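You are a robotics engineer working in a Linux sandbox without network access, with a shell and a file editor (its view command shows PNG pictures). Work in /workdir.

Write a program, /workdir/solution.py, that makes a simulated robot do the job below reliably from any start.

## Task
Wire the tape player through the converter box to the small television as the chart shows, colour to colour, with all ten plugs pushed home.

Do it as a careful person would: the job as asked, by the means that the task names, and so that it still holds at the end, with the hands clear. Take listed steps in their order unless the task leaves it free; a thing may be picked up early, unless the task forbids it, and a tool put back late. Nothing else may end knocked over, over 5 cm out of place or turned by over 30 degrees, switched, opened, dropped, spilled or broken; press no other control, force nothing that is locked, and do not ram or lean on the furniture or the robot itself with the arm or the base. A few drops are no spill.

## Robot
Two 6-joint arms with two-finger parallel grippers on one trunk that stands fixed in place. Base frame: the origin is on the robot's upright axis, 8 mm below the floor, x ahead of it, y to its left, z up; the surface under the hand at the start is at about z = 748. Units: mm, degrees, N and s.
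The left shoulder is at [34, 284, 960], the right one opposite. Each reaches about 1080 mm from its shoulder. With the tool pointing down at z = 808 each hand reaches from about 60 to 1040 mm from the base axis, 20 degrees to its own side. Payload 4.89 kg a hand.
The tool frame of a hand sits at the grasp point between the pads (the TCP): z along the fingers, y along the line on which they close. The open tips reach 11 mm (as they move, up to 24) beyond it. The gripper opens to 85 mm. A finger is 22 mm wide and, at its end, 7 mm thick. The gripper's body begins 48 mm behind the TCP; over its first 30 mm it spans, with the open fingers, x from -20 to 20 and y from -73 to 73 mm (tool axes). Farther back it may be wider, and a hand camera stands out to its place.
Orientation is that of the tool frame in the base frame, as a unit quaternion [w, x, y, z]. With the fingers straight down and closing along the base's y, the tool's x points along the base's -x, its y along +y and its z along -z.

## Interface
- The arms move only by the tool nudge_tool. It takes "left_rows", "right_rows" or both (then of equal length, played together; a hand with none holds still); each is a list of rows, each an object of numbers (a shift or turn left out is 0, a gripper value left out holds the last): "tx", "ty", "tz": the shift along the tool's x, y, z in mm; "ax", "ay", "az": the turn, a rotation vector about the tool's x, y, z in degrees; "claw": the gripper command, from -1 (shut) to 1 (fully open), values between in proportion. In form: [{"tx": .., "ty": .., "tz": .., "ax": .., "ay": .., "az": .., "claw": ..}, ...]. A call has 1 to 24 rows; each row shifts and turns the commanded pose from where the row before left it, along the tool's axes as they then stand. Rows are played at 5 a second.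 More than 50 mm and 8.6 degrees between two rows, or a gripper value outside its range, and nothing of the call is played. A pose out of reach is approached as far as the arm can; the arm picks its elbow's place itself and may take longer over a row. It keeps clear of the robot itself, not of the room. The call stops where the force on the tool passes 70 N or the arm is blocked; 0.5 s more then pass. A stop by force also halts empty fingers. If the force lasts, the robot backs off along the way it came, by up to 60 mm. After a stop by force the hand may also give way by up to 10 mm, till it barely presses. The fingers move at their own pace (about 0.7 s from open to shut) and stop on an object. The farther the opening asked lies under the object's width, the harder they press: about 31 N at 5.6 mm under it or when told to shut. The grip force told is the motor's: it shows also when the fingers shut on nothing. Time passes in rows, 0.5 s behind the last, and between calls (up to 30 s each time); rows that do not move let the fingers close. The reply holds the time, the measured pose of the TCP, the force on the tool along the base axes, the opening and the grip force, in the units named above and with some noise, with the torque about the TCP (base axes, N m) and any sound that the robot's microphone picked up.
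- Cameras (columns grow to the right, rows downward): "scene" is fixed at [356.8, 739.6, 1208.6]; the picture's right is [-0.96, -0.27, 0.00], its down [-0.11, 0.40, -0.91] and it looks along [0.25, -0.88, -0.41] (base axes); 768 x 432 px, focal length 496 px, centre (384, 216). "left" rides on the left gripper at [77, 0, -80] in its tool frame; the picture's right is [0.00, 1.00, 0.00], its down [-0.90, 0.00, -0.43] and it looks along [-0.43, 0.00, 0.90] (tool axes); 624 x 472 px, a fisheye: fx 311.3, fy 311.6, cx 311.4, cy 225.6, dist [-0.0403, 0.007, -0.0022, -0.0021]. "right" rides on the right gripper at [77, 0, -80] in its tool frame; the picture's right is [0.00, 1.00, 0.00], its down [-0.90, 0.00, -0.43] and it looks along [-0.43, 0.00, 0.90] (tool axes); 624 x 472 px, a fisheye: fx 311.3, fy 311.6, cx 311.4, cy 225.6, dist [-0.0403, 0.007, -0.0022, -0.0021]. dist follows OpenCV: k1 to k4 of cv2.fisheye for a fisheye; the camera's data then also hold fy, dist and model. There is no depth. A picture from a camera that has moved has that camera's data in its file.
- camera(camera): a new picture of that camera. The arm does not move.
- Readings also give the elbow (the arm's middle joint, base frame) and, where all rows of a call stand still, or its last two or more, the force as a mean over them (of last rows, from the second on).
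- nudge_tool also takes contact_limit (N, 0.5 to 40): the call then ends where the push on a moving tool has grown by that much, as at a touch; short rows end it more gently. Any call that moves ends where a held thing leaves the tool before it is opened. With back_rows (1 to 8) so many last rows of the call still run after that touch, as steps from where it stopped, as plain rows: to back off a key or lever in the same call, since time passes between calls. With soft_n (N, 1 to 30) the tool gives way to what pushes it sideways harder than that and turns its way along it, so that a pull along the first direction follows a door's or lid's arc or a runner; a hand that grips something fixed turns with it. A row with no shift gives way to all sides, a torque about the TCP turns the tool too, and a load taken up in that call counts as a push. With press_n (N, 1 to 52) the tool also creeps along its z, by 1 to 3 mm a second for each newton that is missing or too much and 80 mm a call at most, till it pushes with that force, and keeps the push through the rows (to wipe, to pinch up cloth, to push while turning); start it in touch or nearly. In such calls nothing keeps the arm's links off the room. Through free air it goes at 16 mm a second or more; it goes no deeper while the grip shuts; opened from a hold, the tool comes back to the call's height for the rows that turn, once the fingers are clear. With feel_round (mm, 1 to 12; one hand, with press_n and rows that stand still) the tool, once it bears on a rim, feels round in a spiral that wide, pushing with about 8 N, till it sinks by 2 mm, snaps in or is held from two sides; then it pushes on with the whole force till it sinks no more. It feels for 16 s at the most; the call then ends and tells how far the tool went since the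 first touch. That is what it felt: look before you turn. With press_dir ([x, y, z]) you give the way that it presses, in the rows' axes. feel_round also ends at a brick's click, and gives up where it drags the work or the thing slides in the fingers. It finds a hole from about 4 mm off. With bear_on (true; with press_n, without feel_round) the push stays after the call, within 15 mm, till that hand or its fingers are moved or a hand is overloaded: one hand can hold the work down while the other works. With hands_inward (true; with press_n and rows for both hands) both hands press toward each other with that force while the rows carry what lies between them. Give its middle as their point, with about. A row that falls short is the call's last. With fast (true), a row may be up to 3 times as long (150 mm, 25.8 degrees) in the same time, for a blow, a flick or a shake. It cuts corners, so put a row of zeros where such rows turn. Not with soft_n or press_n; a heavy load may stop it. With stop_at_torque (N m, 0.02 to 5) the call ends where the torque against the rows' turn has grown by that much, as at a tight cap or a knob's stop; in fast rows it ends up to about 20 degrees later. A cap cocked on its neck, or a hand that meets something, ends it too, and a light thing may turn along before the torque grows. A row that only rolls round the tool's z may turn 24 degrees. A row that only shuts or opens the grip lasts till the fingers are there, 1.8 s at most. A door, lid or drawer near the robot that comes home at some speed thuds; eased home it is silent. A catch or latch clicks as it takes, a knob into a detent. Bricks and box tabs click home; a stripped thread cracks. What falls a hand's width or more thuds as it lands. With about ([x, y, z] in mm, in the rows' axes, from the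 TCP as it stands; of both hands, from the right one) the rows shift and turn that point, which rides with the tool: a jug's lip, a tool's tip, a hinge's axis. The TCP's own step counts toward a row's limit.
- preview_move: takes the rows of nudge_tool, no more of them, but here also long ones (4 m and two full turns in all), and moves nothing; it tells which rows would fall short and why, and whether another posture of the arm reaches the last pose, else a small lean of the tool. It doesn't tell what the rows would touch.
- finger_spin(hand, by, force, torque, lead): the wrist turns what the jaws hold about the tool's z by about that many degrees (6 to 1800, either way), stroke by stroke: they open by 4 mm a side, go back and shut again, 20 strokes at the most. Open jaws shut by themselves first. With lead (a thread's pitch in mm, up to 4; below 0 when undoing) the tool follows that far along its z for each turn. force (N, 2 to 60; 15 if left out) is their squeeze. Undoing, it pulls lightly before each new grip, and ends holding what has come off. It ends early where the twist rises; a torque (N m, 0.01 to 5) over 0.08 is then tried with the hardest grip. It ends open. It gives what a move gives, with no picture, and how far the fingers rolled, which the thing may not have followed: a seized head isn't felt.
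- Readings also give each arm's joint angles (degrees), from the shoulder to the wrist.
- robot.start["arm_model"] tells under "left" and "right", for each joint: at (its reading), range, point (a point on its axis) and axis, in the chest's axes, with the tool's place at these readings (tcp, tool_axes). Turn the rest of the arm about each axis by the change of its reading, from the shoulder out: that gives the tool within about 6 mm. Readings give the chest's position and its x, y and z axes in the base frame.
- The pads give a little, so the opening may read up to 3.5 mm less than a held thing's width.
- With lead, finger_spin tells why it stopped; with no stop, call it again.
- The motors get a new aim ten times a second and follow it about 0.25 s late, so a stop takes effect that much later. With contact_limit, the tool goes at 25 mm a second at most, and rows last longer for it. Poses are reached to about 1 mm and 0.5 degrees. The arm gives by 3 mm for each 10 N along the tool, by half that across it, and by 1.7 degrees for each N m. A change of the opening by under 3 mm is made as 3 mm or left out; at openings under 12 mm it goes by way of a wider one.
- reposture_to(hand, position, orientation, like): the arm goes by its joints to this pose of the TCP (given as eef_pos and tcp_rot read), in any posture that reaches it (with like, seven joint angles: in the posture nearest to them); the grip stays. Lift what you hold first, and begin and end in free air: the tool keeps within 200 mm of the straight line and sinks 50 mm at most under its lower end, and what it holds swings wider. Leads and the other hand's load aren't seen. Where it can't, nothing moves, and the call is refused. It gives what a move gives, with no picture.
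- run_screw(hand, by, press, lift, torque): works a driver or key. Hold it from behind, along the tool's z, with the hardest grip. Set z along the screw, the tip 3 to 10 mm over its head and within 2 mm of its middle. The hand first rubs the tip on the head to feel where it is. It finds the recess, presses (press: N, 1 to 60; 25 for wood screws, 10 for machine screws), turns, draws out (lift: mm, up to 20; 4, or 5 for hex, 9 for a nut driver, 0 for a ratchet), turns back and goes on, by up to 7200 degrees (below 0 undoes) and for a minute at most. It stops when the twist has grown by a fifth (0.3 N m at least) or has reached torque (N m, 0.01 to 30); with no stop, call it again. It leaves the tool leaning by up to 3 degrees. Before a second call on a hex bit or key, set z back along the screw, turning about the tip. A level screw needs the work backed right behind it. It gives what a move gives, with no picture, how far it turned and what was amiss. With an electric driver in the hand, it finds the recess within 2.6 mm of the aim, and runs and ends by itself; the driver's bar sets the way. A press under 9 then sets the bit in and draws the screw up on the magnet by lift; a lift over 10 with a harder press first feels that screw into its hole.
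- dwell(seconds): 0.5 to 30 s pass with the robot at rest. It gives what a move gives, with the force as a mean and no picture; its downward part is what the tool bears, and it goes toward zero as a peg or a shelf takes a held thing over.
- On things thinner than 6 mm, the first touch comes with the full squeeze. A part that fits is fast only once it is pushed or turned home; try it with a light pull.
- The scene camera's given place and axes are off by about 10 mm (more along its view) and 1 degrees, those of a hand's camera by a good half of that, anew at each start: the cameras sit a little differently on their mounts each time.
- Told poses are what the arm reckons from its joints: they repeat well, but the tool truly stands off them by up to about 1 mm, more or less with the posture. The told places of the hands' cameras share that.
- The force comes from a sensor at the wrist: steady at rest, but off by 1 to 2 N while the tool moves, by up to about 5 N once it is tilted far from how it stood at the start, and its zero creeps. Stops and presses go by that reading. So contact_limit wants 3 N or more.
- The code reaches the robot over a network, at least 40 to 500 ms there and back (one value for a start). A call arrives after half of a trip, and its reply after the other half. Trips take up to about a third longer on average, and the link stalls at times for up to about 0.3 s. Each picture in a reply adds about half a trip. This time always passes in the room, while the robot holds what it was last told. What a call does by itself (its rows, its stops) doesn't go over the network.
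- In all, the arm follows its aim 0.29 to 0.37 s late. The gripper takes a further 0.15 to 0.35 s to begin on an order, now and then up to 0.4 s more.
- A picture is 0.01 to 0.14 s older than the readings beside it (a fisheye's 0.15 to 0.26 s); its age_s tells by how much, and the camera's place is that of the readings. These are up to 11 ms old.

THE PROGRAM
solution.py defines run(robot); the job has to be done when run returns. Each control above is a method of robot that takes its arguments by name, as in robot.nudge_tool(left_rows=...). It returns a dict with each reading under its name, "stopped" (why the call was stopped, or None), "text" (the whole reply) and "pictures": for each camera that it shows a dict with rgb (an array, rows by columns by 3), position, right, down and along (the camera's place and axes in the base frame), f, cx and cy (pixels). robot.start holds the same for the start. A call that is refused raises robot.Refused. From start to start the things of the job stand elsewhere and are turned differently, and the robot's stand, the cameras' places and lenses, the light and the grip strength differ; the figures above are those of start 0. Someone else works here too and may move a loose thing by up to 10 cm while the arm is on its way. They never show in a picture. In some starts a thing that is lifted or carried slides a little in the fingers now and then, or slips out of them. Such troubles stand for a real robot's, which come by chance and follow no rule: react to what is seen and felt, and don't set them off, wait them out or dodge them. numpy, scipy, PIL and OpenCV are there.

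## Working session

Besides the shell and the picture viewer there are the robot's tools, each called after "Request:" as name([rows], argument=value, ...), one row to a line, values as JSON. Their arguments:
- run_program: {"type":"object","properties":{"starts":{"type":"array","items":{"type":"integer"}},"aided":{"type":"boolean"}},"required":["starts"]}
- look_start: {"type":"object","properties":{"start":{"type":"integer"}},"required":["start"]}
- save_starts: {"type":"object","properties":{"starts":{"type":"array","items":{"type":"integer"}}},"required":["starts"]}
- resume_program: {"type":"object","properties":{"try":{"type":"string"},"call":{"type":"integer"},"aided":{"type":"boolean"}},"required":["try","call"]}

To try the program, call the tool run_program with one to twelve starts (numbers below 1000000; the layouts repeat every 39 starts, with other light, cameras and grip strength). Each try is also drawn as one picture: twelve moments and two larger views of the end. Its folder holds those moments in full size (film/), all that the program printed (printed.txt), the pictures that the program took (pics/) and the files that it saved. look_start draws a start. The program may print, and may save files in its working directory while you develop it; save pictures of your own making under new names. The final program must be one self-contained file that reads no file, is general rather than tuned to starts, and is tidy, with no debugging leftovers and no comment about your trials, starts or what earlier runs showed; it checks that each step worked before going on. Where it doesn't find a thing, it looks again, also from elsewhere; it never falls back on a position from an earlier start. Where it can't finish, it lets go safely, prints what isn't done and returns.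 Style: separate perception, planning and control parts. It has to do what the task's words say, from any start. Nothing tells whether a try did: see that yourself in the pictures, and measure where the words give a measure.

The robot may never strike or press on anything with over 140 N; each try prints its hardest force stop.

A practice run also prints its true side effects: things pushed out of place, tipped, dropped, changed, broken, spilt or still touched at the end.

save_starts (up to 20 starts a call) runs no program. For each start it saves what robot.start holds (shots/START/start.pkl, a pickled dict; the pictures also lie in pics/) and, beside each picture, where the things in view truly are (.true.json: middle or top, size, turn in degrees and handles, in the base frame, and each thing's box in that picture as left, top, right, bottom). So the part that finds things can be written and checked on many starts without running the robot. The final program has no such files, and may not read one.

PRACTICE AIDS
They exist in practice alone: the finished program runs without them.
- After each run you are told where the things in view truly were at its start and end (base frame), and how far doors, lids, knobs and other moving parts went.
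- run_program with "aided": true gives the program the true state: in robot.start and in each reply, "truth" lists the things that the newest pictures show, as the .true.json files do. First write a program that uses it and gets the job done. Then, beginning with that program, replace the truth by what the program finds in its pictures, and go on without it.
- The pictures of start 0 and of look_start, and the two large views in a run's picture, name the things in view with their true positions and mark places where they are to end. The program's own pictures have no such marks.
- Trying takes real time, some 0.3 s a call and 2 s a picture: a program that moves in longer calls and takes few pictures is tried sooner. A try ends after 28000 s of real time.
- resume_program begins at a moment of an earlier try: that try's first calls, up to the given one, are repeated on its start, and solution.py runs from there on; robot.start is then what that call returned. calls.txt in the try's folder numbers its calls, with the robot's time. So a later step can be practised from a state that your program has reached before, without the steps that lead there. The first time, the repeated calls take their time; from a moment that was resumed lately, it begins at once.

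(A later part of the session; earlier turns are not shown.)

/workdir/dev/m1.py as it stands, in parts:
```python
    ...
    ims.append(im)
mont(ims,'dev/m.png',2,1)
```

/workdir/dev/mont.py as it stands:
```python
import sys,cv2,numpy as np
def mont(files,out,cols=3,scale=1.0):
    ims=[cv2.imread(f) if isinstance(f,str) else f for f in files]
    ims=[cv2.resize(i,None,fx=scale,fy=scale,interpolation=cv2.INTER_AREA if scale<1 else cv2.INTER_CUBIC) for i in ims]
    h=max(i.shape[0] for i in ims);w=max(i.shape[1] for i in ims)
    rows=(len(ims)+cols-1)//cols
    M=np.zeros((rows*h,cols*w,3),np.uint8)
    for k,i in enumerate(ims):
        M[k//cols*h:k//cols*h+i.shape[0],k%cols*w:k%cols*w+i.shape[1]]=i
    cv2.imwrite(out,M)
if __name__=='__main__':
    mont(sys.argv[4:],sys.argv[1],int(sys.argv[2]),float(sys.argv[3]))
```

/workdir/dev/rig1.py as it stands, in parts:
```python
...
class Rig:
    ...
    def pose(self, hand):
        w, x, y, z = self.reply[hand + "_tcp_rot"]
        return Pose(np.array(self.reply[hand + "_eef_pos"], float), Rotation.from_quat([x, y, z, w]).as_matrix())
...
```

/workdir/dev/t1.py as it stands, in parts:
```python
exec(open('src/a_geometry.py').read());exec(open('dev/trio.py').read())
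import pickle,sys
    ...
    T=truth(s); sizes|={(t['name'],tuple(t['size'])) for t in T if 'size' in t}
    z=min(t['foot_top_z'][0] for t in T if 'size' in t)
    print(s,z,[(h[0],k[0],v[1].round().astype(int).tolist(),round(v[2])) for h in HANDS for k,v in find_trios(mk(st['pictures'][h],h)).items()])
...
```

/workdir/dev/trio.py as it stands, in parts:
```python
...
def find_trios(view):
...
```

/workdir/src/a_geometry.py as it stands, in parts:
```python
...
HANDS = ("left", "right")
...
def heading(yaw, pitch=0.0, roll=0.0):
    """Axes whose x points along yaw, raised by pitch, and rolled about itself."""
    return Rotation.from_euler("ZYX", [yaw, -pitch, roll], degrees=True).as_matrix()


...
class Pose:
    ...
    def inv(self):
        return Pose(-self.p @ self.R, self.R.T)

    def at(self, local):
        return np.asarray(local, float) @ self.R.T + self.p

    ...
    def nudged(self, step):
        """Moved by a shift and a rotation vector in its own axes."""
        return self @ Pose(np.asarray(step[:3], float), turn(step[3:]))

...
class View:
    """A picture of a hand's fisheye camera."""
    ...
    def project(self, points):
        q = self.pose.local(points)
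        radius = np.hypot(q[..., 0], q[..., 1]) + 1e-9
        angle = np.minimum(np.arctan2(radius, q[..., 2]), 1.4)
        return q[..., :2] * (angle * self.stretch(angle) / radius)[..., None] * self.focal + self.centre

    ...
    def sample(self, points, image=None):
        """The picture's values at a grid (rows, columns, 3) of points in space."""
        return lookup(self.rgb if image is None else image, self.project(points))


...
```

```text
truly, at the start (base frame, mm): white audio lead middle [641.0, 239.0, 737.0]; white audio plug middle [722.0, 345.0, 740.0], turned -62.0 degrees; white audio plug middle [774.0, 248.0, 740.0], turned -62.0 degrees; yellow video lead middle [613.0, 180.0, 738.0]; yellow video plug middle [689.0, 290.0, 740.0], turned -58.0 degrees; yellow video plug middle [747.0, 197.0, 740.0], turned -59.0 degrees; red audio lead middle [685.0, 40.0, 738.0]; red audio plug middle [794.0, 117.0, 740.0], turned -79.0 degrees; red audio plug middle [816.0, 8.0, 740.0], turned -80.0 degrees; black picture lead middle [682.0, -31.0, 737.0]; black picture plug middle [770.0, 67.0, 740.0], turned -67.0 degrees; black picture plug middle [813.0, -34.0, 740.0], turned -67.0 degrees; grey power lead middle [630.0, -115.0, 738.0]; grey power plug middle [758.0, -98.0, 740.0], turned -110.0 degrees; grey power plug middle [729.0, -205.0, 740.0], turned -107.0 degrees; small television middle [959.0, -246.0, 833.0], turned -91.0 degrees
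truly, at the end (base frame, mm): white audio lead middle [641.0, 239.0, 737.0]; white audio plug middle [722.0, 345.0, 740.0], turned -62.0 degrees; white audio plug middle [774.0, 248.0, 740.0], turned -62.0 degrees; yellow video lead middle [613.0, 180.0, 738.0]; yellow video plug middle [689.0, 290.0, 740.0], turned -58.0 degrees; yellow video plug middle [747.0, 197.0, 740.0], turned -59.0 degrees; red audio lead middle [685.0, 40.0, 738.0]; red audio plug middle [794.0, 117.0, 740.0], turned -79.0 degrees; red audio plug middle [816.0, 8.0, 740.0], turned -80.0 degrees; black picture lead middle [682.0, -31.0, 737.0]; black picture plug middle [770.0, 67.0, 740.0], turned -67.0 degrees; black picture plug middle [813.0, -34.0, 740.0], turned -67.0 degrees; grey power lead middle [630.0, -115.0, 738.0]; grey power plug middle [758.0, -98.0, 740.0], turned -110.0 degrees; grey power plug middle [729.0, -205.0, 740.0], turned -107.0 degrees; small television middle [959.0, -246.0, 833.0], turned -91.0 degrees
, array([849.58, 118.35, 783.02]), 4.6), ('p', array([838.45, 296.06, 782.34]), 4.0)]
  mv right [589.7 -40.  949.8] err [-0.3  0.  -0.2] [ 0.06  0.09 -0.22] F [ 0.2 -2.5  2.3] w 85.2 0.1 None 37.1 {'left_mean force': [0.31, -0.18, -0.28], 'right_mean force': [0.37, -1.6, 2.52]}
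{'converter': (np.float64(0.01663448764909724), array([842.44, 114.4 , 776.98]), 4.841423325939658), 'player': (np.float64(0.4777854309716673), array([825.31, 291.69, 778.03]), 4.560589196271053)}
801   mv right [816.8 112.3 911. ] err [-0.45  0.03  0.25] [-0.08 -0.11  0.1 ] F [ 0.1 -0.9  1. ] w 85.2 0.1 None 40.1 {'left_mean force': [0.16, -0.28, -0.23], 'right_mean force': [0.07, -0.99, 1.31]}
[('c', array([843.47, 114.26, 779.81]), 4.8), ('p', array([828.24, 292.67, 780.27]), 4.7)]
696   mv right [796.6  76.8 900. ] err [-0.51  0.22  0.35] [-0.21 -0.02 -0.  ] F [ 0.5 -2.3  2.6] w 85.2 0.1 None 42.7 {'left_mean force': [0.39, -0.27, -0.19], 'right_mean force': [0.07, -2.07, 2.44]}
[('c', array([843.76, 109.93, 777.59]), 4.9), ('p', array([828.07, 287.49, 778.17]), 4.8)]
611   mv right [774.1  69.2 862. ] err [-0.46  0.08  0.54] [ 0.11 -0.19  0.27] F [ 0.  -4.5  4.1] w 85.2 0.0 None 45.4 {'left_mean force': [0.34, -0.27, -0.13], 'right_mean force': [-0.02, -4.39, 4.34]}
[('c', array([844.11, 114.82, 775.19]), 5.1), ('p', array([827.11, 292.48, 776.12]), 4.5)]
736   mv right [767.  148.2 861.9] err [-0.91  0.57  0.44] [0.22 0.08 0.1 ] F [-0.5 -2.7  2.8] w 85.2 0.0 None 48.4 {'left_mean force': [0.33, -0.35, -0.05], 'right_mean force': [-0.24, -2.75, 2.81]}
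[('p', array([827.37, 292.95, 774.94]), 4.6), ('c', array([843.32, 114.18, 774.55]), 4.4)]
795   mv right [790.9 143.4 900. ] err [-0.49 -0.67  0.35] [ 0.22 -0.17  0.07] F [ 0.  -1.2  0.8] w 85.2 0.1 None 51.1 {'left_mean force': [0.25, -0.27, -0.09], 'right_mean force': [-0.34, -0.85, 0.88]}
[('c', array([845.25, 118.28, 776.92]), 4.5), ('p', array([830.21, 298.12, 777.03]), 4.9)]
696   mv right [805.6 111.7 850.3] err [-0.15  0.4   0.11] [-0.09 -0.18  0.13] F [-0.5 -2.9  3.7] w 85.2 0.3 None 53.7 {'left_mean force': [0.24, -0.23, -0.17], 'right_mean force': [-0.39, -2.96, 3.68]}
[('p', array([828.28, 294.  , 774.94]), 4.9), ('c', array([842.76, 114.14, 775.32]), 4.9)]
636   mv right [815.    1.5 850.5] err [-0.04 -0.19  0.31] [-0.09 -0.18  0.13] F [ 0.2 -2.9  3. ] w 85.2 0.1 None 55.9 {'left_mean force': [0.18, -0.12, -0.03], 'right_mean force': [-0.15, -3.32, 2.98]}
[('c', array([843.15, 114.69, 774.86]), 5.1)]
cpu 1.24869811

start 25: the program ran to its end; ended at 60 s after 50 calls; force stops 0; side effects: none; picture: runs/004_start25/film.png
truly, at the start (base frame, mm): white audio lead middle [554.0, 239.0, 745.0]; white audio plug middle [664.0, 314.0, 754.0], turned -80.0 degrees; white audio plug middle [683.0, 207.0, 754.0], turned -80.0 degrees; yellow video lead middle [646.0, 207.0, 751.0]; yellow video plug middle [773.0, 248.0, 754.0], turned -97.0 degrees; yellow video plug middle [761.0, 138.0, 754.0], turned -97.0 degrees; red audio lead middle [721.0, 51.0, 750.0]; red audio plug middle [837.0, 117.0, 754.0], turned -85.0 degrees; red audio plug middle [847.0, 7.0, 754.0], turned -85.0 degrees; black picture lead middle [626.0, -69.0, 751.0]; black picture plug middle [752.0, -32.0, 754.0], turned -99.0 degrees; black picture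 plug middle [736.0, -141.0, 754.0], turned -98.0 degrees; grey power lead middle [724.0, -179.0, 750.0]; grey power plug middle [828.0, -98.0, 754.0], turned -76.0 degrees; grey power plug middle [853.0, -205.0, 754.0], turned -76.0 degrees; small television middle [984.0, -269.0, 847.0], turned -90.0 degrees
truly, at the end (base frame, mm): white audio lead middle [554.0, 239.0, 745.0]; white audio plug middle [664.0, 314.0, 754.0], turned -80.0 degrees; white audio plug middle [683.0, 207.0, 754.0], turned -80.0 degrees; yellow video lead middle [646.0, 207.0, 751.0]; yellow video plug middle [773.0, 248.0, 754.0], turned -97.0 degrees; yellow video plug middle [761.0, 138.0, 754.0], turned -97.0 degrees; red audio lead middle [721.0, 51.0, 750.0]; red audio plug middle [837.0, 117.0, 754.0], turned -85.0 degrees; red audio plug middle [847.0, 7.0, 754.0], turned -85.0 degrees; black picture lead middle [626.0, -69.0, 751.0]; black picture plug middle [752.0, -32.0, 754.0], turned -99.0 degrees; black picture plug middle [736.0, -141.0, 754.0], turned -98.0 degrees; grey power lead middle [724.0, -179.0, 750.0]; grey power plug middle [828.0, -98.0, 754.0], turned -76.0 degrees; grey power plug middle [853.0, -205.0, 754.0], turned -76.0 degrees; small television middle [984.0, -269.0, 847.0], turned -90.0 degrees
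]}
[('c', array([883.09,  87.97, 791.76]), 3.1), ('p', array([870.69, 264.71, 793.23]), 2.9)]
550   mv left [834.3 269.3 864.1] err [-0.72  0.37  0.36] [-0.34 -0.25 -0.24] F [ 3.3 -0.8 -1.1] w 85.3 0.0 None 20.8 {'left_mean force': [3.07, -0.63, -1.32], 'right_mean force': [-0.26, 0.13, -0.58]}
[('c', array([883.06,  87.71, 790.86]), 3.0), ('p', array([871.62, 267.84, 791.7 ]), 3.3)]
  mv right [589.2 -39.7 949.7] err [-0.8  0.3 -0.3] [ 0.11 -0.02  0.03] F [-0.2 -1.6  0.2] w 85.3 0.1 None 32.9 {'left_mean force': [-0.12, 0.24, -0.49], 'right_mean force': [0.8, -0.36, 0.27]}
{'player': (np.float64(0.22609711384558642), array([869.51, 262.13, 785.3 ]), 3.523511219031093), 'converter': (np.float64(2.3867041629470265), array([884.88,  84.18, 783.2 ]), 6.072228115161806)}
819 717   mv right [839.5  46.3 906. ] err [-0.87  0.91  0.13] [ 0.14 -0.14  0.22] F [ 0.4 -0.4  0.2] w 85.3 0.0 None 35.3 {'left_mean force': [-0.44, 0.56, 0.18], 'right_mean force': [1.37, 0.1, 0.14]}
[('c', array([885.1 ,  83.5 , 786.33]), 3.9), ('p', array([876.3 , 269.53, 781.82]), 4.1)]
630   mv right [817.8  38.4 867.5] err [-0.19  0.95 -0.18] [-0.08  0.23 -0.05] F [ 1.9 -1.2  0. ] w 85.3 0.1 None 37.8 {'left_mean force': [-0.46, 0.94, 0.24], 'right_mean force': [1.71, -1.42, 0.54]}
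[('c', array([884.14,  86.13, 785.11]), 4.3), ('p', array([871.82, 265.91, 784.85]), 3.9)]
741   mv right [809.4 116.9 867.6] err [-0.25  1.1  -0.08] [-0.11 -0.07  0.15] F [ 1.  -0.3  0.9] w 85.3 0.0 None 40.4 {'left_mean force': [-0.5, 0.81, 0.13], 'right_mean force': [1.69, -0.77, 1.08]}
[('p', array([874.59, 263.65, 787.51]), 3.8), ('c', array([884.49,  83.36, 787.9 ]), 3.3)]
804   mv right [832.4 113.4 906. ] err [-0.8   0.66  0.13] [-0.16 -0.13  0.07] F [ 0.8  0.  -0.2] w 85.3 0.1 None 42.8 {'left_mean force': [-0.51, 0.67, 0.13], 'right_mean force': [0.47, 0.02, 0.04]}
[('c', array([881.09,  86.04, 787.03]), 3.4), ('p', array([870.4 , 265.82, 786.99]), 3.7)]
708   mv right [847.6  81.1 856.2] err [-0.67  0.81 -0.21] [-0.06 -0.07  0.13] F [ 1.1 -0.6  0.6] w 85.3 0.1 None 45.1 {'left_mean force': [-0.51, 0.71, 0.16], 'right_mean force': [0.98, -0.69, 0.85]}
[('p', array([872.37, 263.4 , 786.43]), 3.6), ('c', array([883.9 ,  84.33, 786.28]), 3.8)]
658   mv right [859.3 -28.1 856.6] err [-0.6   0.99  0.19] [-0.06  0.08  0.13] F [ 0.9 -0.2  0.5] w 85.3 0.1 None 46.9 {'left_mean force': [-0.24, 0.36, 0.21], 'right_mean force': [0.65, -0.72, 0.57]}
[('c', array([884.83,  85.07, 785.71]), 4.1)]
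cpu 1.05394975

start 26: the program ran to its end; ended at 62 s after 52 calls; force stops 0; side effects: none; picture: runs/004_start26/film.png
truly, at the start (base frame, mm): white audio lead middle [654.0, 154.0, 750.0]; white audio plug middle [743.0, 254.0, 753.0], turned -66.0 degrees; white audio plug middle [788.0, 153.0, 753.0], turned -66.0 degrees; yellow video lead middle [547.0, -32.0, 749.0]; yellow video plug middle [660.0, 53.0, 753.0], turned -75.0 degrees; yellow video plug middle [670.0, -63.0, 753.0], turned -75.0 degrees; red audio lead middle [628.0, -72.0, 750.0]; red audio plug middle [747.0, -10.0, 753.0], turned -87.0 degrees; red audio plug middle [753.0, -119.0, 753.0], turned -87.0 degrees; black picture lead middle [623.0, -317.0, 751.0]; black picture plug middle [741.0, -256.0, 753.0], turned -87.0 degrees; black picture plug middle [744.0, -367.0, 753.0], turned -86.0 degrees; grey power lead middle [580.0, -404.0, 751.0]; grey power plug middle [707.0, -437.0, 753.0], turned -129.0 degrees; grey power plug middle [639.0, -524.0, 753.0], turned -128.0 degrees; small television middle [858.0, -482.0, 846.0], turned -95.0 degrees
truly, at the end (base frame, mm): white audio lead middle [654.0, 154.0, 750.0]; white audio plug middle [743.0, 254.0, 753.0], turned -66.0 degrees; white audio plug middle [788.0, 153.0, 753.0], turned -66.0 degrees; yellow video lead middle [547.0, -32.0, 749.0]; yellow video plug middle [660.0, 53.0, 753.0], turned -75.0 degrees; yellow video plug middle [670.0, -63.0, 753.0], turned -75.0 degrees; red audio lead middle [628.0, -72.0, 750.0]; red audio plug middle [747.0, -10.0, 753.0], turned -87.0 degrees; red audio plug middle [753.0, -119.0, 753.0], turned -87.0 degrees; black picture lead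 middle [623.0, -317.0, 751.0]; black picture plug middle [741.0, -256.0, 753.0], turned -87.0 degrees; black picture plug middle [744.0, -367.0, 753.0], turned -86.0 degrees; grey power lead middle [580.0, -404.0, 751.0]; grey power plug middle [707.0, -437.0, 753.0], turned -129.0 degrees; grey power plug middle [639.0, -524.0, 753.0], turned -128.0 degrees; small television middle [858.0, -482.0, 846.0], turned -95.0 degrees
9.24,  62.55, 794.93]), -4.3)]
  mv right [589.9 -39.9 949.7] err [-0.1  0.1 -0.3] [-0.06  0.23 -0.25] F [-2.9 -0.7 -1. ] w 85.2 0.0 None 32.8 {'left_mean force': [0.46, -0.32, -0.01], 'right_mean force': [-2.37, 0.35, -0.54]}
{'player': (np.float64(0.2858692423804454), array([836.46,  67.71, 790.8 ]), -5.432209536264935), 'converter': (np.float64(0.19923557228320785), array([ 829.6 , -110.78,  785.05]), -5.60048164497654)}
685   mv right [ 804.2 -108.7  918.4] err [-0.25 -0.39 -0.42] [-0.07  0.24 -0.05] F [-1.6 -0.2 -0.4] w 85.2 0.0 None 35.2 {'left_mean force': [0.41, -0.3, 0.27], 'right_mean force': [-0.89, -0.1, -0.78]}
[('p', array([837.3 ,  65.51, 790.25]), -4.6), ('c', array([ 825.86, -111.28,  785.16]), -4.5)]
580   mv right [ 778.3 -139.9  908.2] err [ 0.13 -0.14  0.48] [ 0.09 -0.03 -0.32] F [-2.3 -0.1 -0.4] w 85.2 0.0 None 37.5 {'left_mean force': [0.45, -0.15, 0.45], 'right_mean force': [-2.13, -0.25, -0.63]}
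[('p', array([833.1 ,  61.16, 793.23]), -4.7), ('c', array([ 824.13, -110.73,  786.75]), -4.8)]
489   mv right [ 754.  -143.   869.3] err [-0.64  0.01 -0.22] [ 0.03 -0.08 -0.04] F [-3.8 -0.7 -1.3] w 85.2 0.1 None 40.0 {'left_mean force': [0.45, -0.17, 0.45], 'right_mean force': [-3.59, -0.83, -0.72]}
[('c', array([ 828.15, -110.54,  787.39]), -5.2), ('p', array([833.8 ,  61.53, 793.1 ]), -5.6)]
614   mv right [762.1 -64.4 869.5] err [-0.23  0.2  -0.02] [ 0.17 -0.25  0.1 ] F [-3.7  0.  -1.2] w 85.2 0.1 None 42.6 {'left_mean force': [0.47, -0.24, 0.47], 'right_mean force': [-3.54, -0.02, -0.85]}
[('p', array([834.8 ,  63.77, 789.48]), -5.3), ('c', array([ 829.72, -113.86,  783.89]), -5.3)]
676   mv right [784.5 -72.9 907.8] err [-0.28 -0.54  0.08] [ 0.1   0.07 -0.27] F [-2.5  0.6 -0.6] w 85.2 0.0 None 45.1 {'left_mean force': [0.43, -0.13, 0.45], 'right_mean force': [-2.46, 0.99, -0.71]}
[('c', array([ 828.73, -114.09,  784.2 ]), -4.4), ('p', array([841.15,  65.88, 785.79]), -4.1)]
574   mv right [ 792.7 -107.4  858.7] err [-0.26 -0.21  0.44] [-0.02 -0.06 -0.39] F [-3.7  0.3 -1. ] w 85.2 0.1 None 47.3 {'left_mean force': [0.47, -0.13, 0.45], 'right_mean force': [-3.73, 0.33, -0.6]}
[('p', array([834.32,  62.04, 790.77]), -5.3), ('c', array([ 827.86, -112.01,  785.34]), -5.0)]
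517   mv right [ 781.8 -217.1  858.3] err [-0.43 -0.44  0.04] [ 0.09 -0.07 -0.35] F [-3.8  0.3 -1.2] w 85.2 0.0 None 49.2 {'left_mean force': [0.63, -0.08, 0.22], 'right_mean force': [-4.22, -0.19, -0.93]}
[('c', array([ 825.19, -113.57,  787.99]), -4.8)]
cpu 1.05877154

start 31: the program ran to its end; ended at 67 s after 48 calls; force stops 0; side effects: none; picture: runs/004_start31/film.png
truly, at the start (base frame, mm): white audio lead middle [482.0, 306.0, 751.0]; white audio plug middle [554.0, 423.0, 755.0], turned -57.0 degrees; white audio plug middle [610.0, 329.0, 755.0], turned -56.0 degrees; yellow video lead middle [549.0, 323.0, 753.0]; yellow video plug middle [660.0, 402.0, 755.0], turned -82.0 degrees; yellow video plug middle [675.0, 293.0, 755.0], turned -74.0 degrees; red audio lead middle [569.0, 94.0, 752.0]; red audio plug middle [664.0, 189.0, 755.0], turned -69.0 degrees; red audio plug middle [703.0, 86.0, 755.0], turned -69.0 degrees; black picture lead middle [522.0, 36.0, 753.0]; black picture plug middle [628.0, 113.0, 755.0], turned -77.0 degrees; black picture plug middle [651.0, 6.0, 755.0], turned -80.0 degrees; grey power lead middle [555.0, -111.0, 752.0]; grey power plug middle [685.0, -89.0, 755.0], turned -105.0 degrees; grey power plug middle [656.0, -195.0, 755.0], turned -105.0 degrees; small television middle [878.0, -152.0, 848.0], turned -86.0 degrees
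truly, at the end (base frame, mm): white audio lead middle [482.0, 306.0, 751.0]; white audio plug middle [554.0, 423.0, 755.0], turned -57.0 degrees; white audio plug middle [610.0, 329.0, 755.0], turned -56.0 degrees; yellow video lead middle [549.0, 323.0, 753.0]; yellow video plug middle [660.0, 402.0, 755.0], turned -82.0 degrees; yellow video plug middle [675.0, 293.0, 755.0], turned -74.0 degrees; red audio lead middle [569.0, 94.0, 752.0]; red audio plug middle [664.0, 189.0, 755.0], turned -69.0 degrees; red audio plug middle [703.0, 86.0, 755.0], turned -69.0 degrees; black picture lead middle [522.0, 36.0, 753.0]; black picture plug middle [628.0, 113.0, 755.0], turned -77.0 degrees; black picture plug middle [651.0, 6.0, 755.0], turned -80.0 degrees; grey power lead middle [555.0, -111.0, 752.0]; grey power plug middle [685.0, -89.0, 755.0], turned -105.0 degrees; grey power plug middle [656.0, -195.0, 755.0], turned -105.0 degrees; small television middle [878.0, -152.0, 848.0], turned -86.0 degrees
0.11]}
[('p', array([753.71, 384.49, 788.84]), 7.8), ('c', array([774.69, 202.77, 787.02]), 6.8)]
480   mv left [734.7 196.1 860.2] err [ 0.18  0.33 -0.04] [-0.17 -0.07 -0.31] F [ 0.1 -0.2 -0.4] w 85.1 0.0 None 22.6 {'left_mean force': [0.36, -0.19, 0.04], 'right_mean force': [-0.26, -0.17, -0.13]}
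[('c', array([773.69, 199.87, 787.54]), 7.5), ('p', array([753.78, 381.05, 786.71]), 8.1)]
407   mv left [712.4 379.6 859.9] err [-0.1   0.14 -0.34] [-0.17 -0.07 -0.31] F [ 0.1 -0.4 -0.5] w 85.1 0.0 None 25.2 {'left_mean force': [0.19, 0.06, -0.38], 'right_mean force': [-0.31, -0.2, -0.19]}
[('c', array([773.64, 200.94, 788.27]), 7.1), ('p', array([754.5 , 380.88, 787.44]), 8.0)]
  mv right [590.1 -39.9 950.3] err [0.1 0.1 0.3] [-0.03 -0.02  0.11] F [-0.8  0.4 -0.4] w 85.1 0.0 None 38.5 {'left_mean force': [0.42, 0.12, -0.1], 'right_mean force': [-0.27, 1.06, -0.16]}
{'converter': (np.float64(0.359038601483111), array([781.06, 207.65, 783.36]), 8.149764710645073), 'player': (np.float64(0.9108003266175505), array([757.55, 386.38, 784.32]), 8.175444576452549)}
813 705   mv right [737.5 167.5 905.9] err [-0.48  0.23 -0.13] [ 0.26 -0.1  -0.2 ] F [-0.7  0.3  0.3] w 85.1 0.0 None 41.4 {'left_mean force': [0.53, -0.02, -0.07], 'right_mean force': [-0.04, 1.25, 0.53]}
[('p', array([755.92, 389.12, 784.73]), 8.4), ('c', array([775.79, 204.95, 786.83]), 7.4)]
621   mv right [715.4 158.  867.7] err [-0.51 -0.52 -0.14] [ 0.1   0.09 -0.11] F [0.1 1.4 0.5] w 85.1 0.0 None 44.2 {'left_mean force': [0.63, 0.05, -0.23], 'right_mean force': [0.12, 1.04, 0.8]}
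[('c', array([781.11, 207.24, 789.59]), 8.2), ('p', array([763.11, 393.57, 787.15]), 8.9)]
758   mv right [704.9 236.5 868.2] err [ 0.16 -0.01  0.36] [ 0.2   0.18 -0.22] F [-0.3  0.3 -0.9] w 85.1 0.0 None 47.3 {'left_mean force': [0.51, 0.32, -0.03], 'right_mean force': [-0.13, 0.22, -1.01]}
[('p', array([760.91, 385.29, 783.72]), 8.4), ('c', array([779.88, 203.63, 785.32]), 7.5)]
814 710   mv right [744.1 202.6 857.5] err [-0.51  0.17  0.93] [0.05 0.26 0.05] F [-0.7  1.  -0.5] w 85.1 0.0 None 49.7 {'left_mean force': [0.37, 0.41, -0.24], 'right_mean force': [-0.68, 1.16, -0.38]}
[('p', array([761.33, 388.99, 785.05]), 8.6), ('c', array([779.95, 205.36, 787.45]), 7.8)]
645   mv right [760.4  93.2 856.3] err [ 0.19 -0.34 -0.27] [0.06 0.16 0.05] F [-0.5  0.9  0. ] w 85.1 0.1 None 51.9 {'left_mean force': [0.42, 0.55, -0.22], 'right_mean force': [-0.84, 0.34, -0.33]}
[('c', array([780.91, 206.55, 785.79]), 8.0)]
cpu 1.14556218

start 32: the program ran to its end; ended at 62 s after 52 calls; force stops 0; side effects: none; picture: runs/004_start32/film.png
truly, at the start (base frame, mm): white audio lead middle [592.0, 315.0, 735.0]; white audio plug middle [703.0, 389.0, 738.0], turned -81.0 degrees; white audio plug middle [721.0, 280.0, 738.0], turned -81.0 degrees; yellow video lead middle [503.0, 31.0, 735.0]; yellow video plug middle [601.0, 122.0, 738.0], turned -71.0 degrees; yellow video plug middle [636.0, 18.0, 738.0], turned -71.0 degrees; red audio lead middle [604.0, -166.0, 738.0]; red audio plug middle [668.0, -57.0, 738.0], turned -58.0 degrees; red audio plug middle [745.0, -146.0, 739.0], turned -63.0 degrees; black picture lead middle [579.0, -201.0, 735.0]; black picture plug middle [669.0, -109.0, 738.0], turned -71.0 degrees; black picture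 plug middle [716.0, -221.0, 738.0], turned -74.0 degrees; grey power lead middle [644.0, -205.0, 736.0]; grey power plug middle [769.0, -223.0, 738.0], turned -122.0 degrees; grey power plug middle [719.0, -319.0, 738.0], turned -127.0 degrees; small television middle [901.0, -300.0, 831.0], turned -78.0 degrees
truly, at the end (base frame, mm): white audio lead middle [592.0, 315.0, 735.0]; white audio plug middle [703.0, 389.0, 738.0], turned -81.0 degrees; white audio plug middle [721.0, 280.0, 738.0], turned -81.0 degrees; yellow video lead middle [503.0, 31.0, 735.0]; yellow video plug middle [601.0, 122.0, 738.0], turned -71.0 degrees; yellow video plug middle [636.0, 18.0, 738.0], turned -71.0 degrees; red audio lead middle [604.0, -166.0, 738.0]; red audio plug middle [668.0, -57.0, 738.0], turned -58.0 degrees; red audio plug middle [745.0, -146.0, 739.0], turned -63.0 degrees; black picture lead middle [579.0, -201.0, 735.0]; black picture plug middle [669.0, -109.0, 738.0], turned -71.0 degrees; black picture plug middle [716.0, -221.0, 738.0], turned -74.0 degrees; grey power lead middle [644.0, -205.0, 736.0]; grey power plug middle [769.0, -223.0, 738.0], turned -122.0 degrees; grey power plug middle [719.0, -319.0, 738.0], turned -127.0 degrees; small television middle [901.0, -300.0, 831.0], turned -78.0 degrees
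, 'right_mean force': [0.24, 0.44, -0.21]}
[('p', array([783.72, 231.13, 782.12]), 6.8), ('c', array([774.94,  43.31, 781.09]), 6.5)]
  mv right [590.2 -39.8 949.9] err [ 0.2  0.2 -0.1] [0.31 0.12 0.19] F [1.8 0.7 0.4] w 85.3 0.0 None 32.5 {'left_mean force': [0.3, 0.33, -0.06], 'right_mean force': [2.1, 1.46, 0.68]}
{'player': (np.float64(0.14317202619825992), array([775.24, 226.65, 771.89]), 7.378748871124003), 'converter': (np.float64(0.13227222254114382), array([762.72,  36.29, 775.34]), 7.126810688472688)}
690   mv right [737.7  33.4 909.1] err [ 0.06  0.25 -0.01] [-0.14 -0.24 -0.12] F [0.5 0.3 0. ] w 85.3 0.1 None 34.6 {'left_mean force': [0.0, 0.06, 0.22], 'right_mean force': [1.13, 1.11, -0.02]}
[('p', array([774.35, 223.96, 777.6 ]), 7.2), ('c', array([764.1 ,  35.32, 780.72]), 7.0)]
587   mv right [719.6  -2.9 898.1] err [0.66 0.41 0.09] [-0.04  0.1   0.13] F [ 1.2  0.6 -0.1] w 85.3 0.1 None 36.9 {'left_mean force': [-0.15, 0.08, 0.04], 'right_mean force': [1.04, 0.55, 0.16]}
[('c', array([768.22,  29.82, 776.08]), 7.1)]
498   mv right [697.1 -11.7 859.5] err [ 0.39 -0.03 -0.32] [ 0.25 -0.05  0.06] F [ 2.6  0.2 -0.1] w 85.3 0.0 None 39.3 {'left_mean force': [-0.15, 0.05, 0.02], 'right_mean force': [2.37, 0.23, 0.27]}
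[('c', array([764.19,  35.69, 772.74]), 7.8), ('p', array([775.93, 227.17, 769.83]), 7.6)]
616   mv right [687.2  66.8 859. ] err [ 0.27  0.29 -0.82] [-0.21 -0.09 -0.31] F [2.  0.5 0.4] w 85.3 0.1 None 42.0 {'left_mean force': [-0.06, 0.19, 0.03], 'right_mean force': [2.27, 0.38, 0.58]}
[('p', array([775.22, 224.6 , 772.2 ]), 7.3), ('c', array([762.76,  35.6 , 774.92]), 7.1)]
678   mv right [710.7  63.9 897.9] err [ 0.17  0.01 -0.11] [ 0.01 -0.01  0.  ] F [1.2 0.6 0.3] w 85.3 0.2 None 44.5 {'left_mean force': [-0.13, 0.24, 0.0], 'right_mean force': [0.84, 0.78, 0.05]}
[('c', array([763.69,  42.28, 777.48]), 6.7), ('p', array([774.13, 230.32, 775.69]), 7.0)]
579   mv right [726.9  31.6 848.3] err [ 0.71 -0.12 -0.25] [ 0.07 -0.06 -0.27] F [2.1 0.8 0.1] w 85.3 0.0 None 46.8 {'left_mean force': [-0.08, 0.25, 0.0], 'right_mean force': [2.1, 0.98, 0.53]}
[('p', array([774.56, 224.88, 771.67]), 7.3), ('c', array([763.1 ,  35.63, 774.28]), 7.3)]
526   mv right [740.4 -77.1 848.2] err [ 0.56  0.33 -0.35] [ 0.07 -0.06 -0.27] F [2.  1.  0.2] w 85.3 0.1 None 48.7 {'left_mean force': [0.0, 0.14, -0.03], 'right_mean force': [1.96, 0.7, 0.38]}
[('p', array([781.82, 242.53, 765.82]), 8.6), ('c', array([764.79,  36.83, 772.02]), 7.6)]
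cpu 1.16531496

start 36: the program ran to its end; ended at 61 s after 52 calls; force stops 0; side effects: none; picture: runs/004_start36/film.png
truly, at the start (base frame, mm): white audio lead middle [577.0, 308.0, 736.0]; white audio plug middle [668.0, 406.0, 740.0], turned -67.0 degrees; white audio plug middle [710.0, 305.0, 740.0], turned -67.0 degrees; yellow video lead middle [479.0, 137.0, 734.0]; yellow video plug middle [612.0, 140.0, 740.0], turned -113.0 degrees; yellow video plug middle [570.0, 39.0, 740.0], turned -113.0 degrees; red audio lead middle [592.0, -21.0, 737.0]; red audio plug middle [692.0, 77.0, 740.0], turned -76.0 degrees; red audio plug middle [718.0, -30.0, 740.0], turned -76.0 degrees; black picture lead middle [556.0, -50.0, 736.0]; black picture plug middle [669.0, 18.0, 739.0], turned -84.0 degrees; black picture plug middle [681.0, -91.0, 739.0], turned -84.0 degrees; grey power lead middle [591.0, -189.0, 736.0]; grey power plug middle [722.0, -202.0, 740.0], turned -120.0 degrees; grey power plug middle [667.0, -297.0, 739.0], turned -120.0 degrees; small television middle [856.0, -306.0, 832.0], turned -93.0 degrees
truly, at the end (base frame, mm): white audio lead middle [577.0, 308.0, 736.0]; white audio plug middle [668.0, 406.0, 740.0], turned -67.0 degrees; white audio plug middle [710.0, 305.0, 740.0], turned -67.0 degrees; yellow video lead middle [479.0, 137.0, 734.0]; yellow video plug middle [612.0, 140.0, 740.0], turned -113.0 degrees; yellow video plug middle [570.0, 39.0, 740.0], turned -113.0 degrees; red audio lead middle [592.0, -21.0, 737.0]; red audio plug middle [692.0, 77.0, 740.0], turned -76.0 degrees; red audio plug middle [718.0, -30.0, 740.0], turned -76.0 degrees; black picture lead middle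 [556.0, -50.0, 736.0]; black picture plug middle [669.0, 18.0, 739.0], turned -84.0 degrees; black picture plug middle [681.0, -91.0, 739.0], turned -84.0 degrees; grey power lead middle [591.0, -189.0, 736.0]; grey power plug middle [722.0, -202.0, 740.0], turned -120.0 degrees; grey power plug middle [667.0, -297.0, 739.0], turned -120.0 degrees; small television middle [856.0, -306.0, 832.0], turned -93.0 degrees
 'right_mean force': [0.47, -0.36, -0.08]}
[('c', array([776.75,  58.9 , 768.99]), 1.9), ('p', array([770.38, 238.39, 769.24]), 2.1)]
  mv right [589.7 -39.6 950.4] err [-0.3  0.4  0.4] [ 0.17  0.09 -0.19] F [ 1.5 -0.2  0.8] w 85.3 0.1 None 32.4 {'left_mean force': [0.12, -0.29, 0.02], 'right_mean force': [2.24, 0.47, 1.26]}
{'converter': (np.float64(0.21459463302671938), array([770.72,  56.04, 787.53]), 1.9278073525182151), 'player': (np.float64(0.17975762241178347), array([765.57, 235.92, 787.26]), 1.67186073512309)}
714   mv right [745.8  55.5 921.6] err [0.34 0.31 0.3 ] [-0.17  0.13  0.01] F [0.4 0.2 1. ] w 85.3 0.0 None 34.6 {'left_mean force': [0.06, -0.09, -0.02], 'right_mean force': [0.92, 0.69, 0.69]}
[('c', array([774.97,  56.4 , 786.77]), 1.9), ('p', array([769.23, 235.86, 786.96]), 1.8)]
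605   mv right [724.1  21.1 910.5] err [0.58 0.53 0.3 ] [-0.01 -0.23  0.1 ] F [1.7 0.  0.9] w 85.3 0.1 None 36.8 {'left_mean force': [0.08, 0.05, -0.11], 'right_mean force': [1.49, 0.26, 1.02]}
[('c', array([770.98,  53.27, 787.01]), 1.5), ('p', array([764.5 , 230.3 , 789.19]), 1.5)]
518   mv right [700.4  14.4 872.8] err [-0.23  0.13  0.79] [0.04 0.02 0.22] F [2.2 0.1 1.9] w 85.3 0.0 None 39.3 {'left_mean force': [0.07, 0.01, -0.09], 'right_mean force': [1.97, -0.31, 2.03]}
[('c', array([770.44,  51.98, 784.03]), 1.9), ('p', array([767.17, 234.39, 783.02]), 2.0)]
656   mv right [698.3  93.3 872.3] err [0.32 0.29 0.29] [-0.17 -0.12  0.04] F [ 2.8 -1.5  1.8] w 85.3 0.0 None 41.9 {'left_mean force': [0.02, 0.01, -0.11], 'right_mean force': [2.85, -1.2, 1.94]}
[('p', array([762.59, 239.78, 782.84]), 2.1), ('c', array([769.54,  60.13, 782.71]), 2.0)]
714   mv right [721.3  88.6 910.4] err [0.05 0.34 0.2 ] [ 0.02  0.05 -0.24] F [ 1.7 -0.4  0.6] w 85.3 0.1 None 44.3 {'left_mean force': [0.0, 0.02, -0.14], 'right_mean force': [1.35, -0.15, 0.76]}
[('c', array([773.15,  58.29, 786.77]), 2.0), ('p', array([769.08, 238.63, 783.73]), 2.3)]
608   mv right [734.   55.1 861.1] err [0.08 0.29 0.36] [-0.05  0.01 -0.12] F [1.7 0.1 2.2] w 85.3 0.0 None 46.6 {'left_mean force': [0.1, 0.06, -0.23], 'right_mean force': [1.93, -0.33, 2.28]}
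[('c', array([768.99,  56.12, 784.39]), 1.9), ('p', array([763.49, 235.65, 784.12]), 1.8)]
543   mv right [737.7 -54.7 861.1] err [0.08 0.43 0.36] [-0.05  0.01 -0.12] F [1.5 0.3 2. ] w 85.3 0.1 None 48.4 {'left_mean force': [0.08, 0.06, -0.37], 'right_mean force': [1.72, -0.52, 1.79]}
[('c', array([769.76,  56.62, 783.63]), 2.6)]
cpu 1.106410329

start 37: the program ran to its end; ended at 62 s after 50 calls; force stops 0; side effects: none; picture: runs/004_start37/film.png
truly, at the start (base frame, mm): white audio lead middle [616.0, 264.0, 748.0]; white audio plug middle [695.0, 373.0, 751.0], turned -60.0 degrees; white audio plug middle [749.0, 277.0, 751.0], turned -60.0 degrees; yellow video lead middle [632.0, 112.0, 748.0]; yellow video plug middle [764.0, 137.0, 751.0], turned -104.0 degrees; yellow video plug middle [738.0, 30.0, 751.0], turned -104.0 degrees; red audio lead middle [729.0, -48.0, 749.0]; red audio plug middle [846.0, 18.0, 751.0], turned -87.0 degrees; red audio plug middle [852.0, -92.0, 751.0], turned -87.0 degrees; black picture lead middle [668.0, -185.0, 748.0]; black picture plug middle [760.0, -92.0, 751.0], turned -69.0 degrees; black picture plug middle [799.0, -194.0, 751.0], turned -69.0 degrees; grey power lead middle [645.0, -313.0, 748.0]; grey power plug middle [755.0, -240.0, 751.0], turned -81.0 degrees; grey power plug middle [772.0, -349.0, 751.0], turned -81.0 degrees; small television middle [977.0, -313.0, 844.0], turned -96.0 degrees
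truly, at the end (base frame, mm): white audio lead middle [616.0, 264.0, 748.0]; white audio plug middle [695.0, 373.0, 751.0], turned -60.0 degrees; white audio plug middle [749.0, 277.0, 751.0], turned -60.0 degrees; yellow video lead middle [632.0, 112.0, 748.0]; yellow video plug middle [764.0, 137.0, 751.0], turned -104.0 degrees; yellow video plug middle [738.0, 30.0, 751.0], turned -104.0 degrees; red audio lead middle [729.0, -48.0, 749.0]; red audio plug middle [846.0, 18.0, 751.0], turned -87.0 degrees; red audio plug middle [852.0, -92.0, 751.0], turned -87.0 degrees; black picture lead middle [668.0, -185.0, 748.0]; black picture plug middle [760.0, -92.0, 751.0], turned -69.0 degrees; black picture plug middle [799.0, -194.0, 751.0], turned -69.0 degrees; grey power lead middle [645.0, -313.0, 748.0]; grey power plug middle [755.0, -240.0, 751.0], turned -81.0 degrees; grey power plug middle [772.0, -349.0, 751.0], turned -81.0 degrees; small television middle [977.0, -313.0, 844.0], turned -96.0 degrees
ray([895.04, 234.15, 785.47]), 3.8), ('c', array([881.73,  48.58, 789.45]), 3.7)]
554   mv left [828.2 231.3 867.1] err [0.43 0.58 0.21] [-0.11  0.08 -0.37] F [ 1.5 -1.4 -2.1] w 85.1 0.0 None 21.8 {'left_mean force': [1.25, -1.12, -2.2], 'right_mean force': [0.08, 0.12, 0.19]}
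[('p', array([891.92, 230.03, 789.9 ]), 4.1), ('c', array([878.42,  52.86, 793.63]), 3.6)]
  mv right [589.7 -40.  949.7] err [-0.3  0.  -0.3] [-0.06  0.23 -0.25] F [-0.4  0.2 -1.8] w 85.1 0.2 None 34.2 {'left_mean force': [0.1, -0.36, 0.28], 'right_mean force': [0.43, 1.17, -1.7]}
{'player': (np.float64(0.46627569648503137), array([906.42, 225.88, 781.17]), 1.4756705846546652), 'converter': (np.float64(0.5041535448437583), array([894.61,  45.07, 780.62]), 1.5619781242170632)}
808 705   mv right [846.9   8.7 903.1] err [-0.29 -1.2  -0.19] [ 0.14  0.13 -0.24] F [-0.2  0.9 -0.4] w 85.1 0.1 None 36.8 {'left_mean force': [-0.26, -0.37, -0.25], 'right_mean force': [0.69, 1.53, -0.89]}
[('p', array([908.42, 237.72, 777.82]), 2.3), ('c', array([895.14,  53.53, 779.9 ]), 2.0)]
618   mv right [823.9   3.2 864.8] err [-0.36 -0.54 -0.29] [ 0.16  0.17 -0.08] F [ 0.4  0.8 -2.1] w 85.1 0.1 None 39.3 {'left_mean force': [-0.32, -0.22, -0.41], 'right_mean force': [0.33, 0.85, -1.88]}
[('c', array([897.7 ,  50.95, 782.74]), 2.0), ('p', array([908.19, 231.72, 783.54]), 1.7)]
737   mv right [822.   81.8 865.3] err [-0.11 -0.7   0.21] [-0.04 -0.04  0.05] F [ 0.  -0.3 -4. ] w 85.1 0.1 None 42.0 {'left_mean force': [-0.33, -0.29, -0.38], 'right_mean force': [0.18, -0.31, -3.74]}
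[('p', array([908.14, 226.23, 784.48]), 1.3), ('c', array([898.46,  46.01, 782.68]), 1.3)]
798   mv right [845.2  76.6 903.5] err [-0.15 -1.    0.21] [ 0.04  0.02 -0.01] F [-0.2  0.4 -2.1] w 85.1 0.2 None 44.5 {'left_mean force': [-0.29, -0.2, -0.42], 'right_mean force': [-0.4, 0.51, -1.97]}
[('c', array([895.08,  43.17, 779.63]), 1.6), ('p', array([906.5 , 224.95, 780.99]), 1.8)]
700   mv right [858.2  43.6 853.9] err [ 0.39 -0.47  0.07] [ 0.07  0.02 -0.07] F [-0.3  1.  -2.3] w 85.1 0.1 None 46.9 {'left_mean force': [-0.31, -0.11, -0.41], 'right_mean force': [-0.35, 0.85, -2.07]}
[('p', array([907.01, 226.84, 784.59]), 1.3), ('c', array([898.26,  48.83, 782.56]), 1.6)]
645   mv right [861.2 -66.7 853.8] err [ 0.39 -0.81 -0.03] [ 0.07  0.02 -0.07] F [ 0.2  0.9 -2.7] w 85.1 0.0 None 48.8 {'left_mean force': [-0.12, -0.15, -0.33], 'right_mean force': [-0.33, 0.55, -2.76]}
[('c', array([898.33,  48.41, 783.88]), 1.8)]
cpu 1.15653638
```

```bash
cd /workdir; cat > dev/load.py <<'E'
import pickle,glob,sys
sys.path.insert(0,'/workdir/dev')
from mont import mont
np.set_printoptions(precision=2,suppress=True,linewidth=200)
def load(path):
    out=[]
    with open(path+'/views.pkl','rb') as f:
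        while True:
            try: d=pickle.load(f)
            except EOFError: break
            if 'png' in d: d['rgb']=cv2.imdecode(d['png'],1)
            d['view']=View(d['hand'],d['rgb'],Pose(*d['told']),Pose(*d['pose']),Pose(*d['tool']),d['opening'],np.array([311.3,311.6]),np.array([311.4,225.6]),np.array([-0.0403,0.007,-0.0022,-0.0021]))
            out.append(d)
    return out
E
cat > dev/t2.py <<'E'
exec(open('src/a_geometry.py').read());exec(open('dev/trio.py').read());exec(open('dev/load.py').read())
def ring_centre(view, face, y):
    """subpixel centre of a disc"""
    c=np.array([y,0.])
    ang=np.linspace(0,2*np.pi,48,endpoint=False); d=np.stack([np.cos(ang),np.sin(ang)],1)
    rad=np.arange(6,12.5,0.1)
    for it in range(3):
        g=c+d[:,None]*rad[None,:,None]
        prof=view.sample(face.at(np.dstack([0*g[...,0],g])),view.rgb[...,0].astype(np.float32))
        fall=-ndimage.gaussian_filter1d(prof,5,axis=1,order=1,mode='nearest')
        r=rad[fall.argmax(1)]
        A=np.c_[d,np.ones(len(d))]
        s=np.linalg.lstsq(A,r,rcond=None)[0]; c=c+s[:2]
    return view.project(face.at([0,*c])),s[2],np.std(r-A@s)
res={}
for run in sorted(glob.glob('runs/004_*')):
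    D=load(run)
    z0=[t['foot_top_z'][0] for d in D for t in d['truth'] if 'telev' in t['name']][0]
    for h in HANDS:
        obs=[];init={};rads=[]
        for d in D:
            if d['hand']!=h or d['tag'] not in('cal','survey'): continue
            v=d['view']
            for n,(e,w,yaw) in find_trios(v).items():
                F=Pose(w,heading(yaw)); init.setdefault(n,np.r_[w,yaw])
                for y in (-40,0,40):
                    px,r,sd=ring_centre(v,F,y)
                    if sd<0.35 and np.linalg.norm(w-v.pose.p)<330: obs.append((v,n,y,px));rads.append(r)
        def f(x):
            P={'converter':x[6:10],'player':x[10:14]}
            return np.concatenate([replace(v,pose=v.told.nudged(x[:6])).project(Pose(P[n][:3],heading(P[n][3])).at([0,y,0]))-px for v,n,y,px in obs]+[x[:6]*np.array([1/5]*3+[1/.6]*3)*0.2])
        s=least_squares(f,np.r_[np.zeros(6),init['converter'],init['player']],loss='soft_l1',f_scale=0.4)
        cov=np.sqrt(np.diag(np.linalg.inv(s.jac.T@s.jac)))*s.fun.std()
        print(run[9:],h[0],len(obs),'rms %.2f r %.2f'%(s.fun.std(),np.mean(rads)),s.x[:6],s.x[6:10]-[0,0,z0,0],s.x[10:]-[0,0,z0,0])
        res[run,h]=s.x
print(cov)
pickle.dump(res,open('dev/cal4.pkl','wb'))
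E
python3 dev/t2.py
```

```text
start0 l 40 rms 0.22 r 9.64 [-2.71 -2.54 -0.44  0.04 -0.4   0.44] [747.28 -15.    40.5   -5.1 ] [766.32 170.1   40.53  -4.75]
start0 r 37 rms 0.14 r 9.81 [ 0.43  0.64 13.91 -0.69  0.96  0.25] [748.25 -14.81  41.02  -4.78] [766.55 170.63  41.14  -4.46]
start16 l 42 rms 0.15 r 9.60 [ 1.73 -0.35 10.51 -0.3   0.29 -0.24] [756.83 145.65  42.05   5.38] [724.28 327.45  42.23   6.95]
start16 r 30 rms 0.16 r 9.79 [ 0.65  1.64 -2.91 -0.28  0.7  -0.78] [756.85 145.56  42.09   5.52] [724.3  327.17  42.13   6.97]
start19 l 42 rms 0.15 r 9.61 [-5.96 -6.46  0.29 -0.07  0.6  -0.3 ] [850.85 112.57  42.34   4.71] [836.09 291.72  42.4    4.74]
start19 r 34 rms 0.13 r 9.62 [-0.97  3.27  7.1   0.02 -0.1   0.03] [850.34 113.67  41.2    4.72] [835.85 292.99  41.04   4.71]
start25 l 41 rms 0.21 r 9.68 [-1.89 -1.44  0.97 -0.36  0.14 -0.24] [884.32  86.78  42.47   3.66] [872.91 266.55  42.35   3.74]
start25 r 30 rms 0.23 r 9.63 [ 3.03  2.27 -0.14 -0.42  0.01  0.13] [884.78  87.57  41.53   3.59] [873.55 267.    41.88   3.52]
start26 l 37 rms 0.12 r 9.64 [ 3.39 -5.63  0.3   0.51 -0.07 -0.12] [ 824.32 -113.75   40.98   -3.93] [836.72  65.86  41.05  -3.93]
start26 r 35 rms 0.11 r 9.45 [-0.61  3.87 -4.21  0.68 -0.52 -0.65] [ 824.17 -113.99   41.78   -3.93] [836.59  65.49  41.9   -3.96]
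start3 l 42 rms 0.21 r 9.65 [ 4.68 -1.74  4.74 -0.31  0.17  0.29] [873.99 -68.3   43.38  -4.94] [908.33 114.35  43.43  -0.61]
start3 r 33 rms 0.27 r 9.78 [ 0.94  1.1  -5.61  0.3  -0.05  0.59] [873.62 -68.65  41.62  -5.49] [908.2  113.31  42.88  -1.09]
start31 l 42 rms 0.12 r 9.65 [-0.36  4.13  2.41 -0.57 -0.12  0.25] [778.47 199.88  42.49   6.84] [758.88 380.85  42.63   7.64]
start31 r 24 rms 0.11 r 9.68 [-4.69  2.57 -3.87 -0.03 -0.36  0.43] [778.58 199.53  42.06   6.77] [759.82 381.26  41.64   7.63]
start32 l 41 rms 0.18 r 9.54 [-4.21 -4.8   5.14  0.64 -0.17  0.02] [775.43  39.31  41.46   6.49] [785.47 226.69  41.58   6.57]
start32 r 33 rms 0.16 r 9.71 [ 0.24  3.96 11.04 -0.25  0.27  0.49] [774.71  38.14  41.74   6.44] [784.78 225.87  42.1    6.57]
start36 l 39 rms 0.12 r 9.65 [-3.15  4.62 -2.98 -0.38 -0.29  0.15] [775.5   54.71  42.18   1.68] [770.06 234.55  42.34   1.73]
start36 r 34 rms 0.11 r 9.58 [-1.85 -3.96  9.91  0.62  0.02  0.09] [775.47  54.65  41.74   1.77] [770.04 234.69  41.79   1.82]
start37 l 41 rms 0.13 r 9.56 [-0.68  0.74  5.74  0.23  0.15  0.68] [886.72  48.97  41.89   2.34] [897.06 230.37  42.12   2.4 ]
start37 r 30 rms 0.19 r 9.61 [ -1.25  -0.54 -10.97  -0.37   0.45  -0.58] [887.6   48.53  42.85   2.74] [897.65 229.88  42.28   2.73]
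start5 l 40 rms 0.20 r 9.51 [-1.06 -4.9  -2.59  0.36  0.16  0.2 ] [754.63  32.82  42.34   6.95] [732.94 211.74  42.31   7.  ]
start5 r 35 rms 0.17 r 9.60 [-8.09  3.6   7.91 -0.26 -0.09  0.02] [753.71  32.8   41.48   6.9 ] [732.36 211.64  41.36   6.89]
start6 l 41 rms 0.16 r 9.71 [ 0.68  0.12 -2.75 -0.49 -0.05 -0.15] [835.78 -45.39  42.2    0.43] [834.24 134.64  42.34   0.47]
start6 r 34 rms 0.32 r 9.58 [-4.44  3.84  1.16  0.05 -0.08 -0.41] [835.71 -45.76  41.62   0.3 ] [834.52 133.78  42.05   0.31]
[0.48 0.43 0.28 0.09 0.12 0.07 0.19 0.17 0.2  0.18 0.31 0.31 0.3  0.21]
```

```bash
cd /workdir; cat > dev/t3.py <<'E'
exec(open('src/a_geometry.py').read());exec(open('dev/load.py').read())
res=pickle.load(open('dev/cal4.pkl','rb'))
def rect(v,F,y0,y1,z0,z1,r):
    y,z=np.meshgrid(np.arange(y0,y1,-r),np.arange(z0,z1,-r))
    im=v.sample(F.at(np.dstack([0*y,y,z])))[...,::-1]
    im=np.clip(im*1.7,0,255).astype(np.uint8).copy()
    for a in range(y0,y1,-10):
        k=int((y0-a)/r); cv2.line(im,(k,0),(k,10),(0,255,0)); cv2.putText(im,str(a),(k-10,22),0,0.4,(0,255,0))
    for a in range(z0,z1,-10):
        k=int((z0-a)/r); cv2.line(im,(0,k),(10,k),(0,255,0)); cv2.putText(im,str(a),(12,k+4),0,0.4,(0,255,0))
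    return im
ims=[]
for run in ['runs/004_start36','runs/004_start16']:
    D=load(run);x=res[run,'right']
    V=[replace(d['view'],pose=d['view'].told.nudged(x[:6])) for d in D]
    i=[k for k,d in enumerate(D) if d['tag']=='cal'][-1]
    ims.append(rect(V[i],Pose(x[6:9],heading(x[9])),80,-220,40,-50,1/6))
    tv=[t for d in D for t in d['truth'] if 'telev' in t['name']][0]
    T=Pose(np.array([*tv['centre'][:2],x[8]]),heading(tv['yaw']+90))
    ii=[k for k,d in enumerate(D) if d['tag']=='tv']
    best=[]
    for off in np.arange(-75,-30,0.5):
        y,z=np.meshgrid(np.arange(140,20,-.5),np.arange(35,-35,-.5))
        a,b=[V[k].sample(T.at(np.dstack([0*y+off,y,z])))[...,1].astype(float) for k in ii]
        a-=cv2.blur(a,(15,15));b-=cv2.blur(b,(15,15))
        best.append((np.corrcoef(a.ravel(),b.ravel())[0,1],off))
    print(max(best))
    ims.append(rect(V[ii[0]],T.nudged([max(best)[1],0,0,0,0,0]),160,-140,40,-50,1/6))
mont(ims[:2]+ims[3:],'dev/m.png',1,1)
k=[k for k,d in enumerate(D) if d['tag']=='tvfar'][0]
mont([V[j].rgb[::-1,::-1,::-1] for j in [k,k+1,-1,-2,-3,8]],'dev/m2.png',3,1)
E
python3 dev/t3.py
```

```text
(np.float64(0.9305548865944467), np.float64(-70.5))
(np.float64(0.8781707459283167), np.float64(-70.0))
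```

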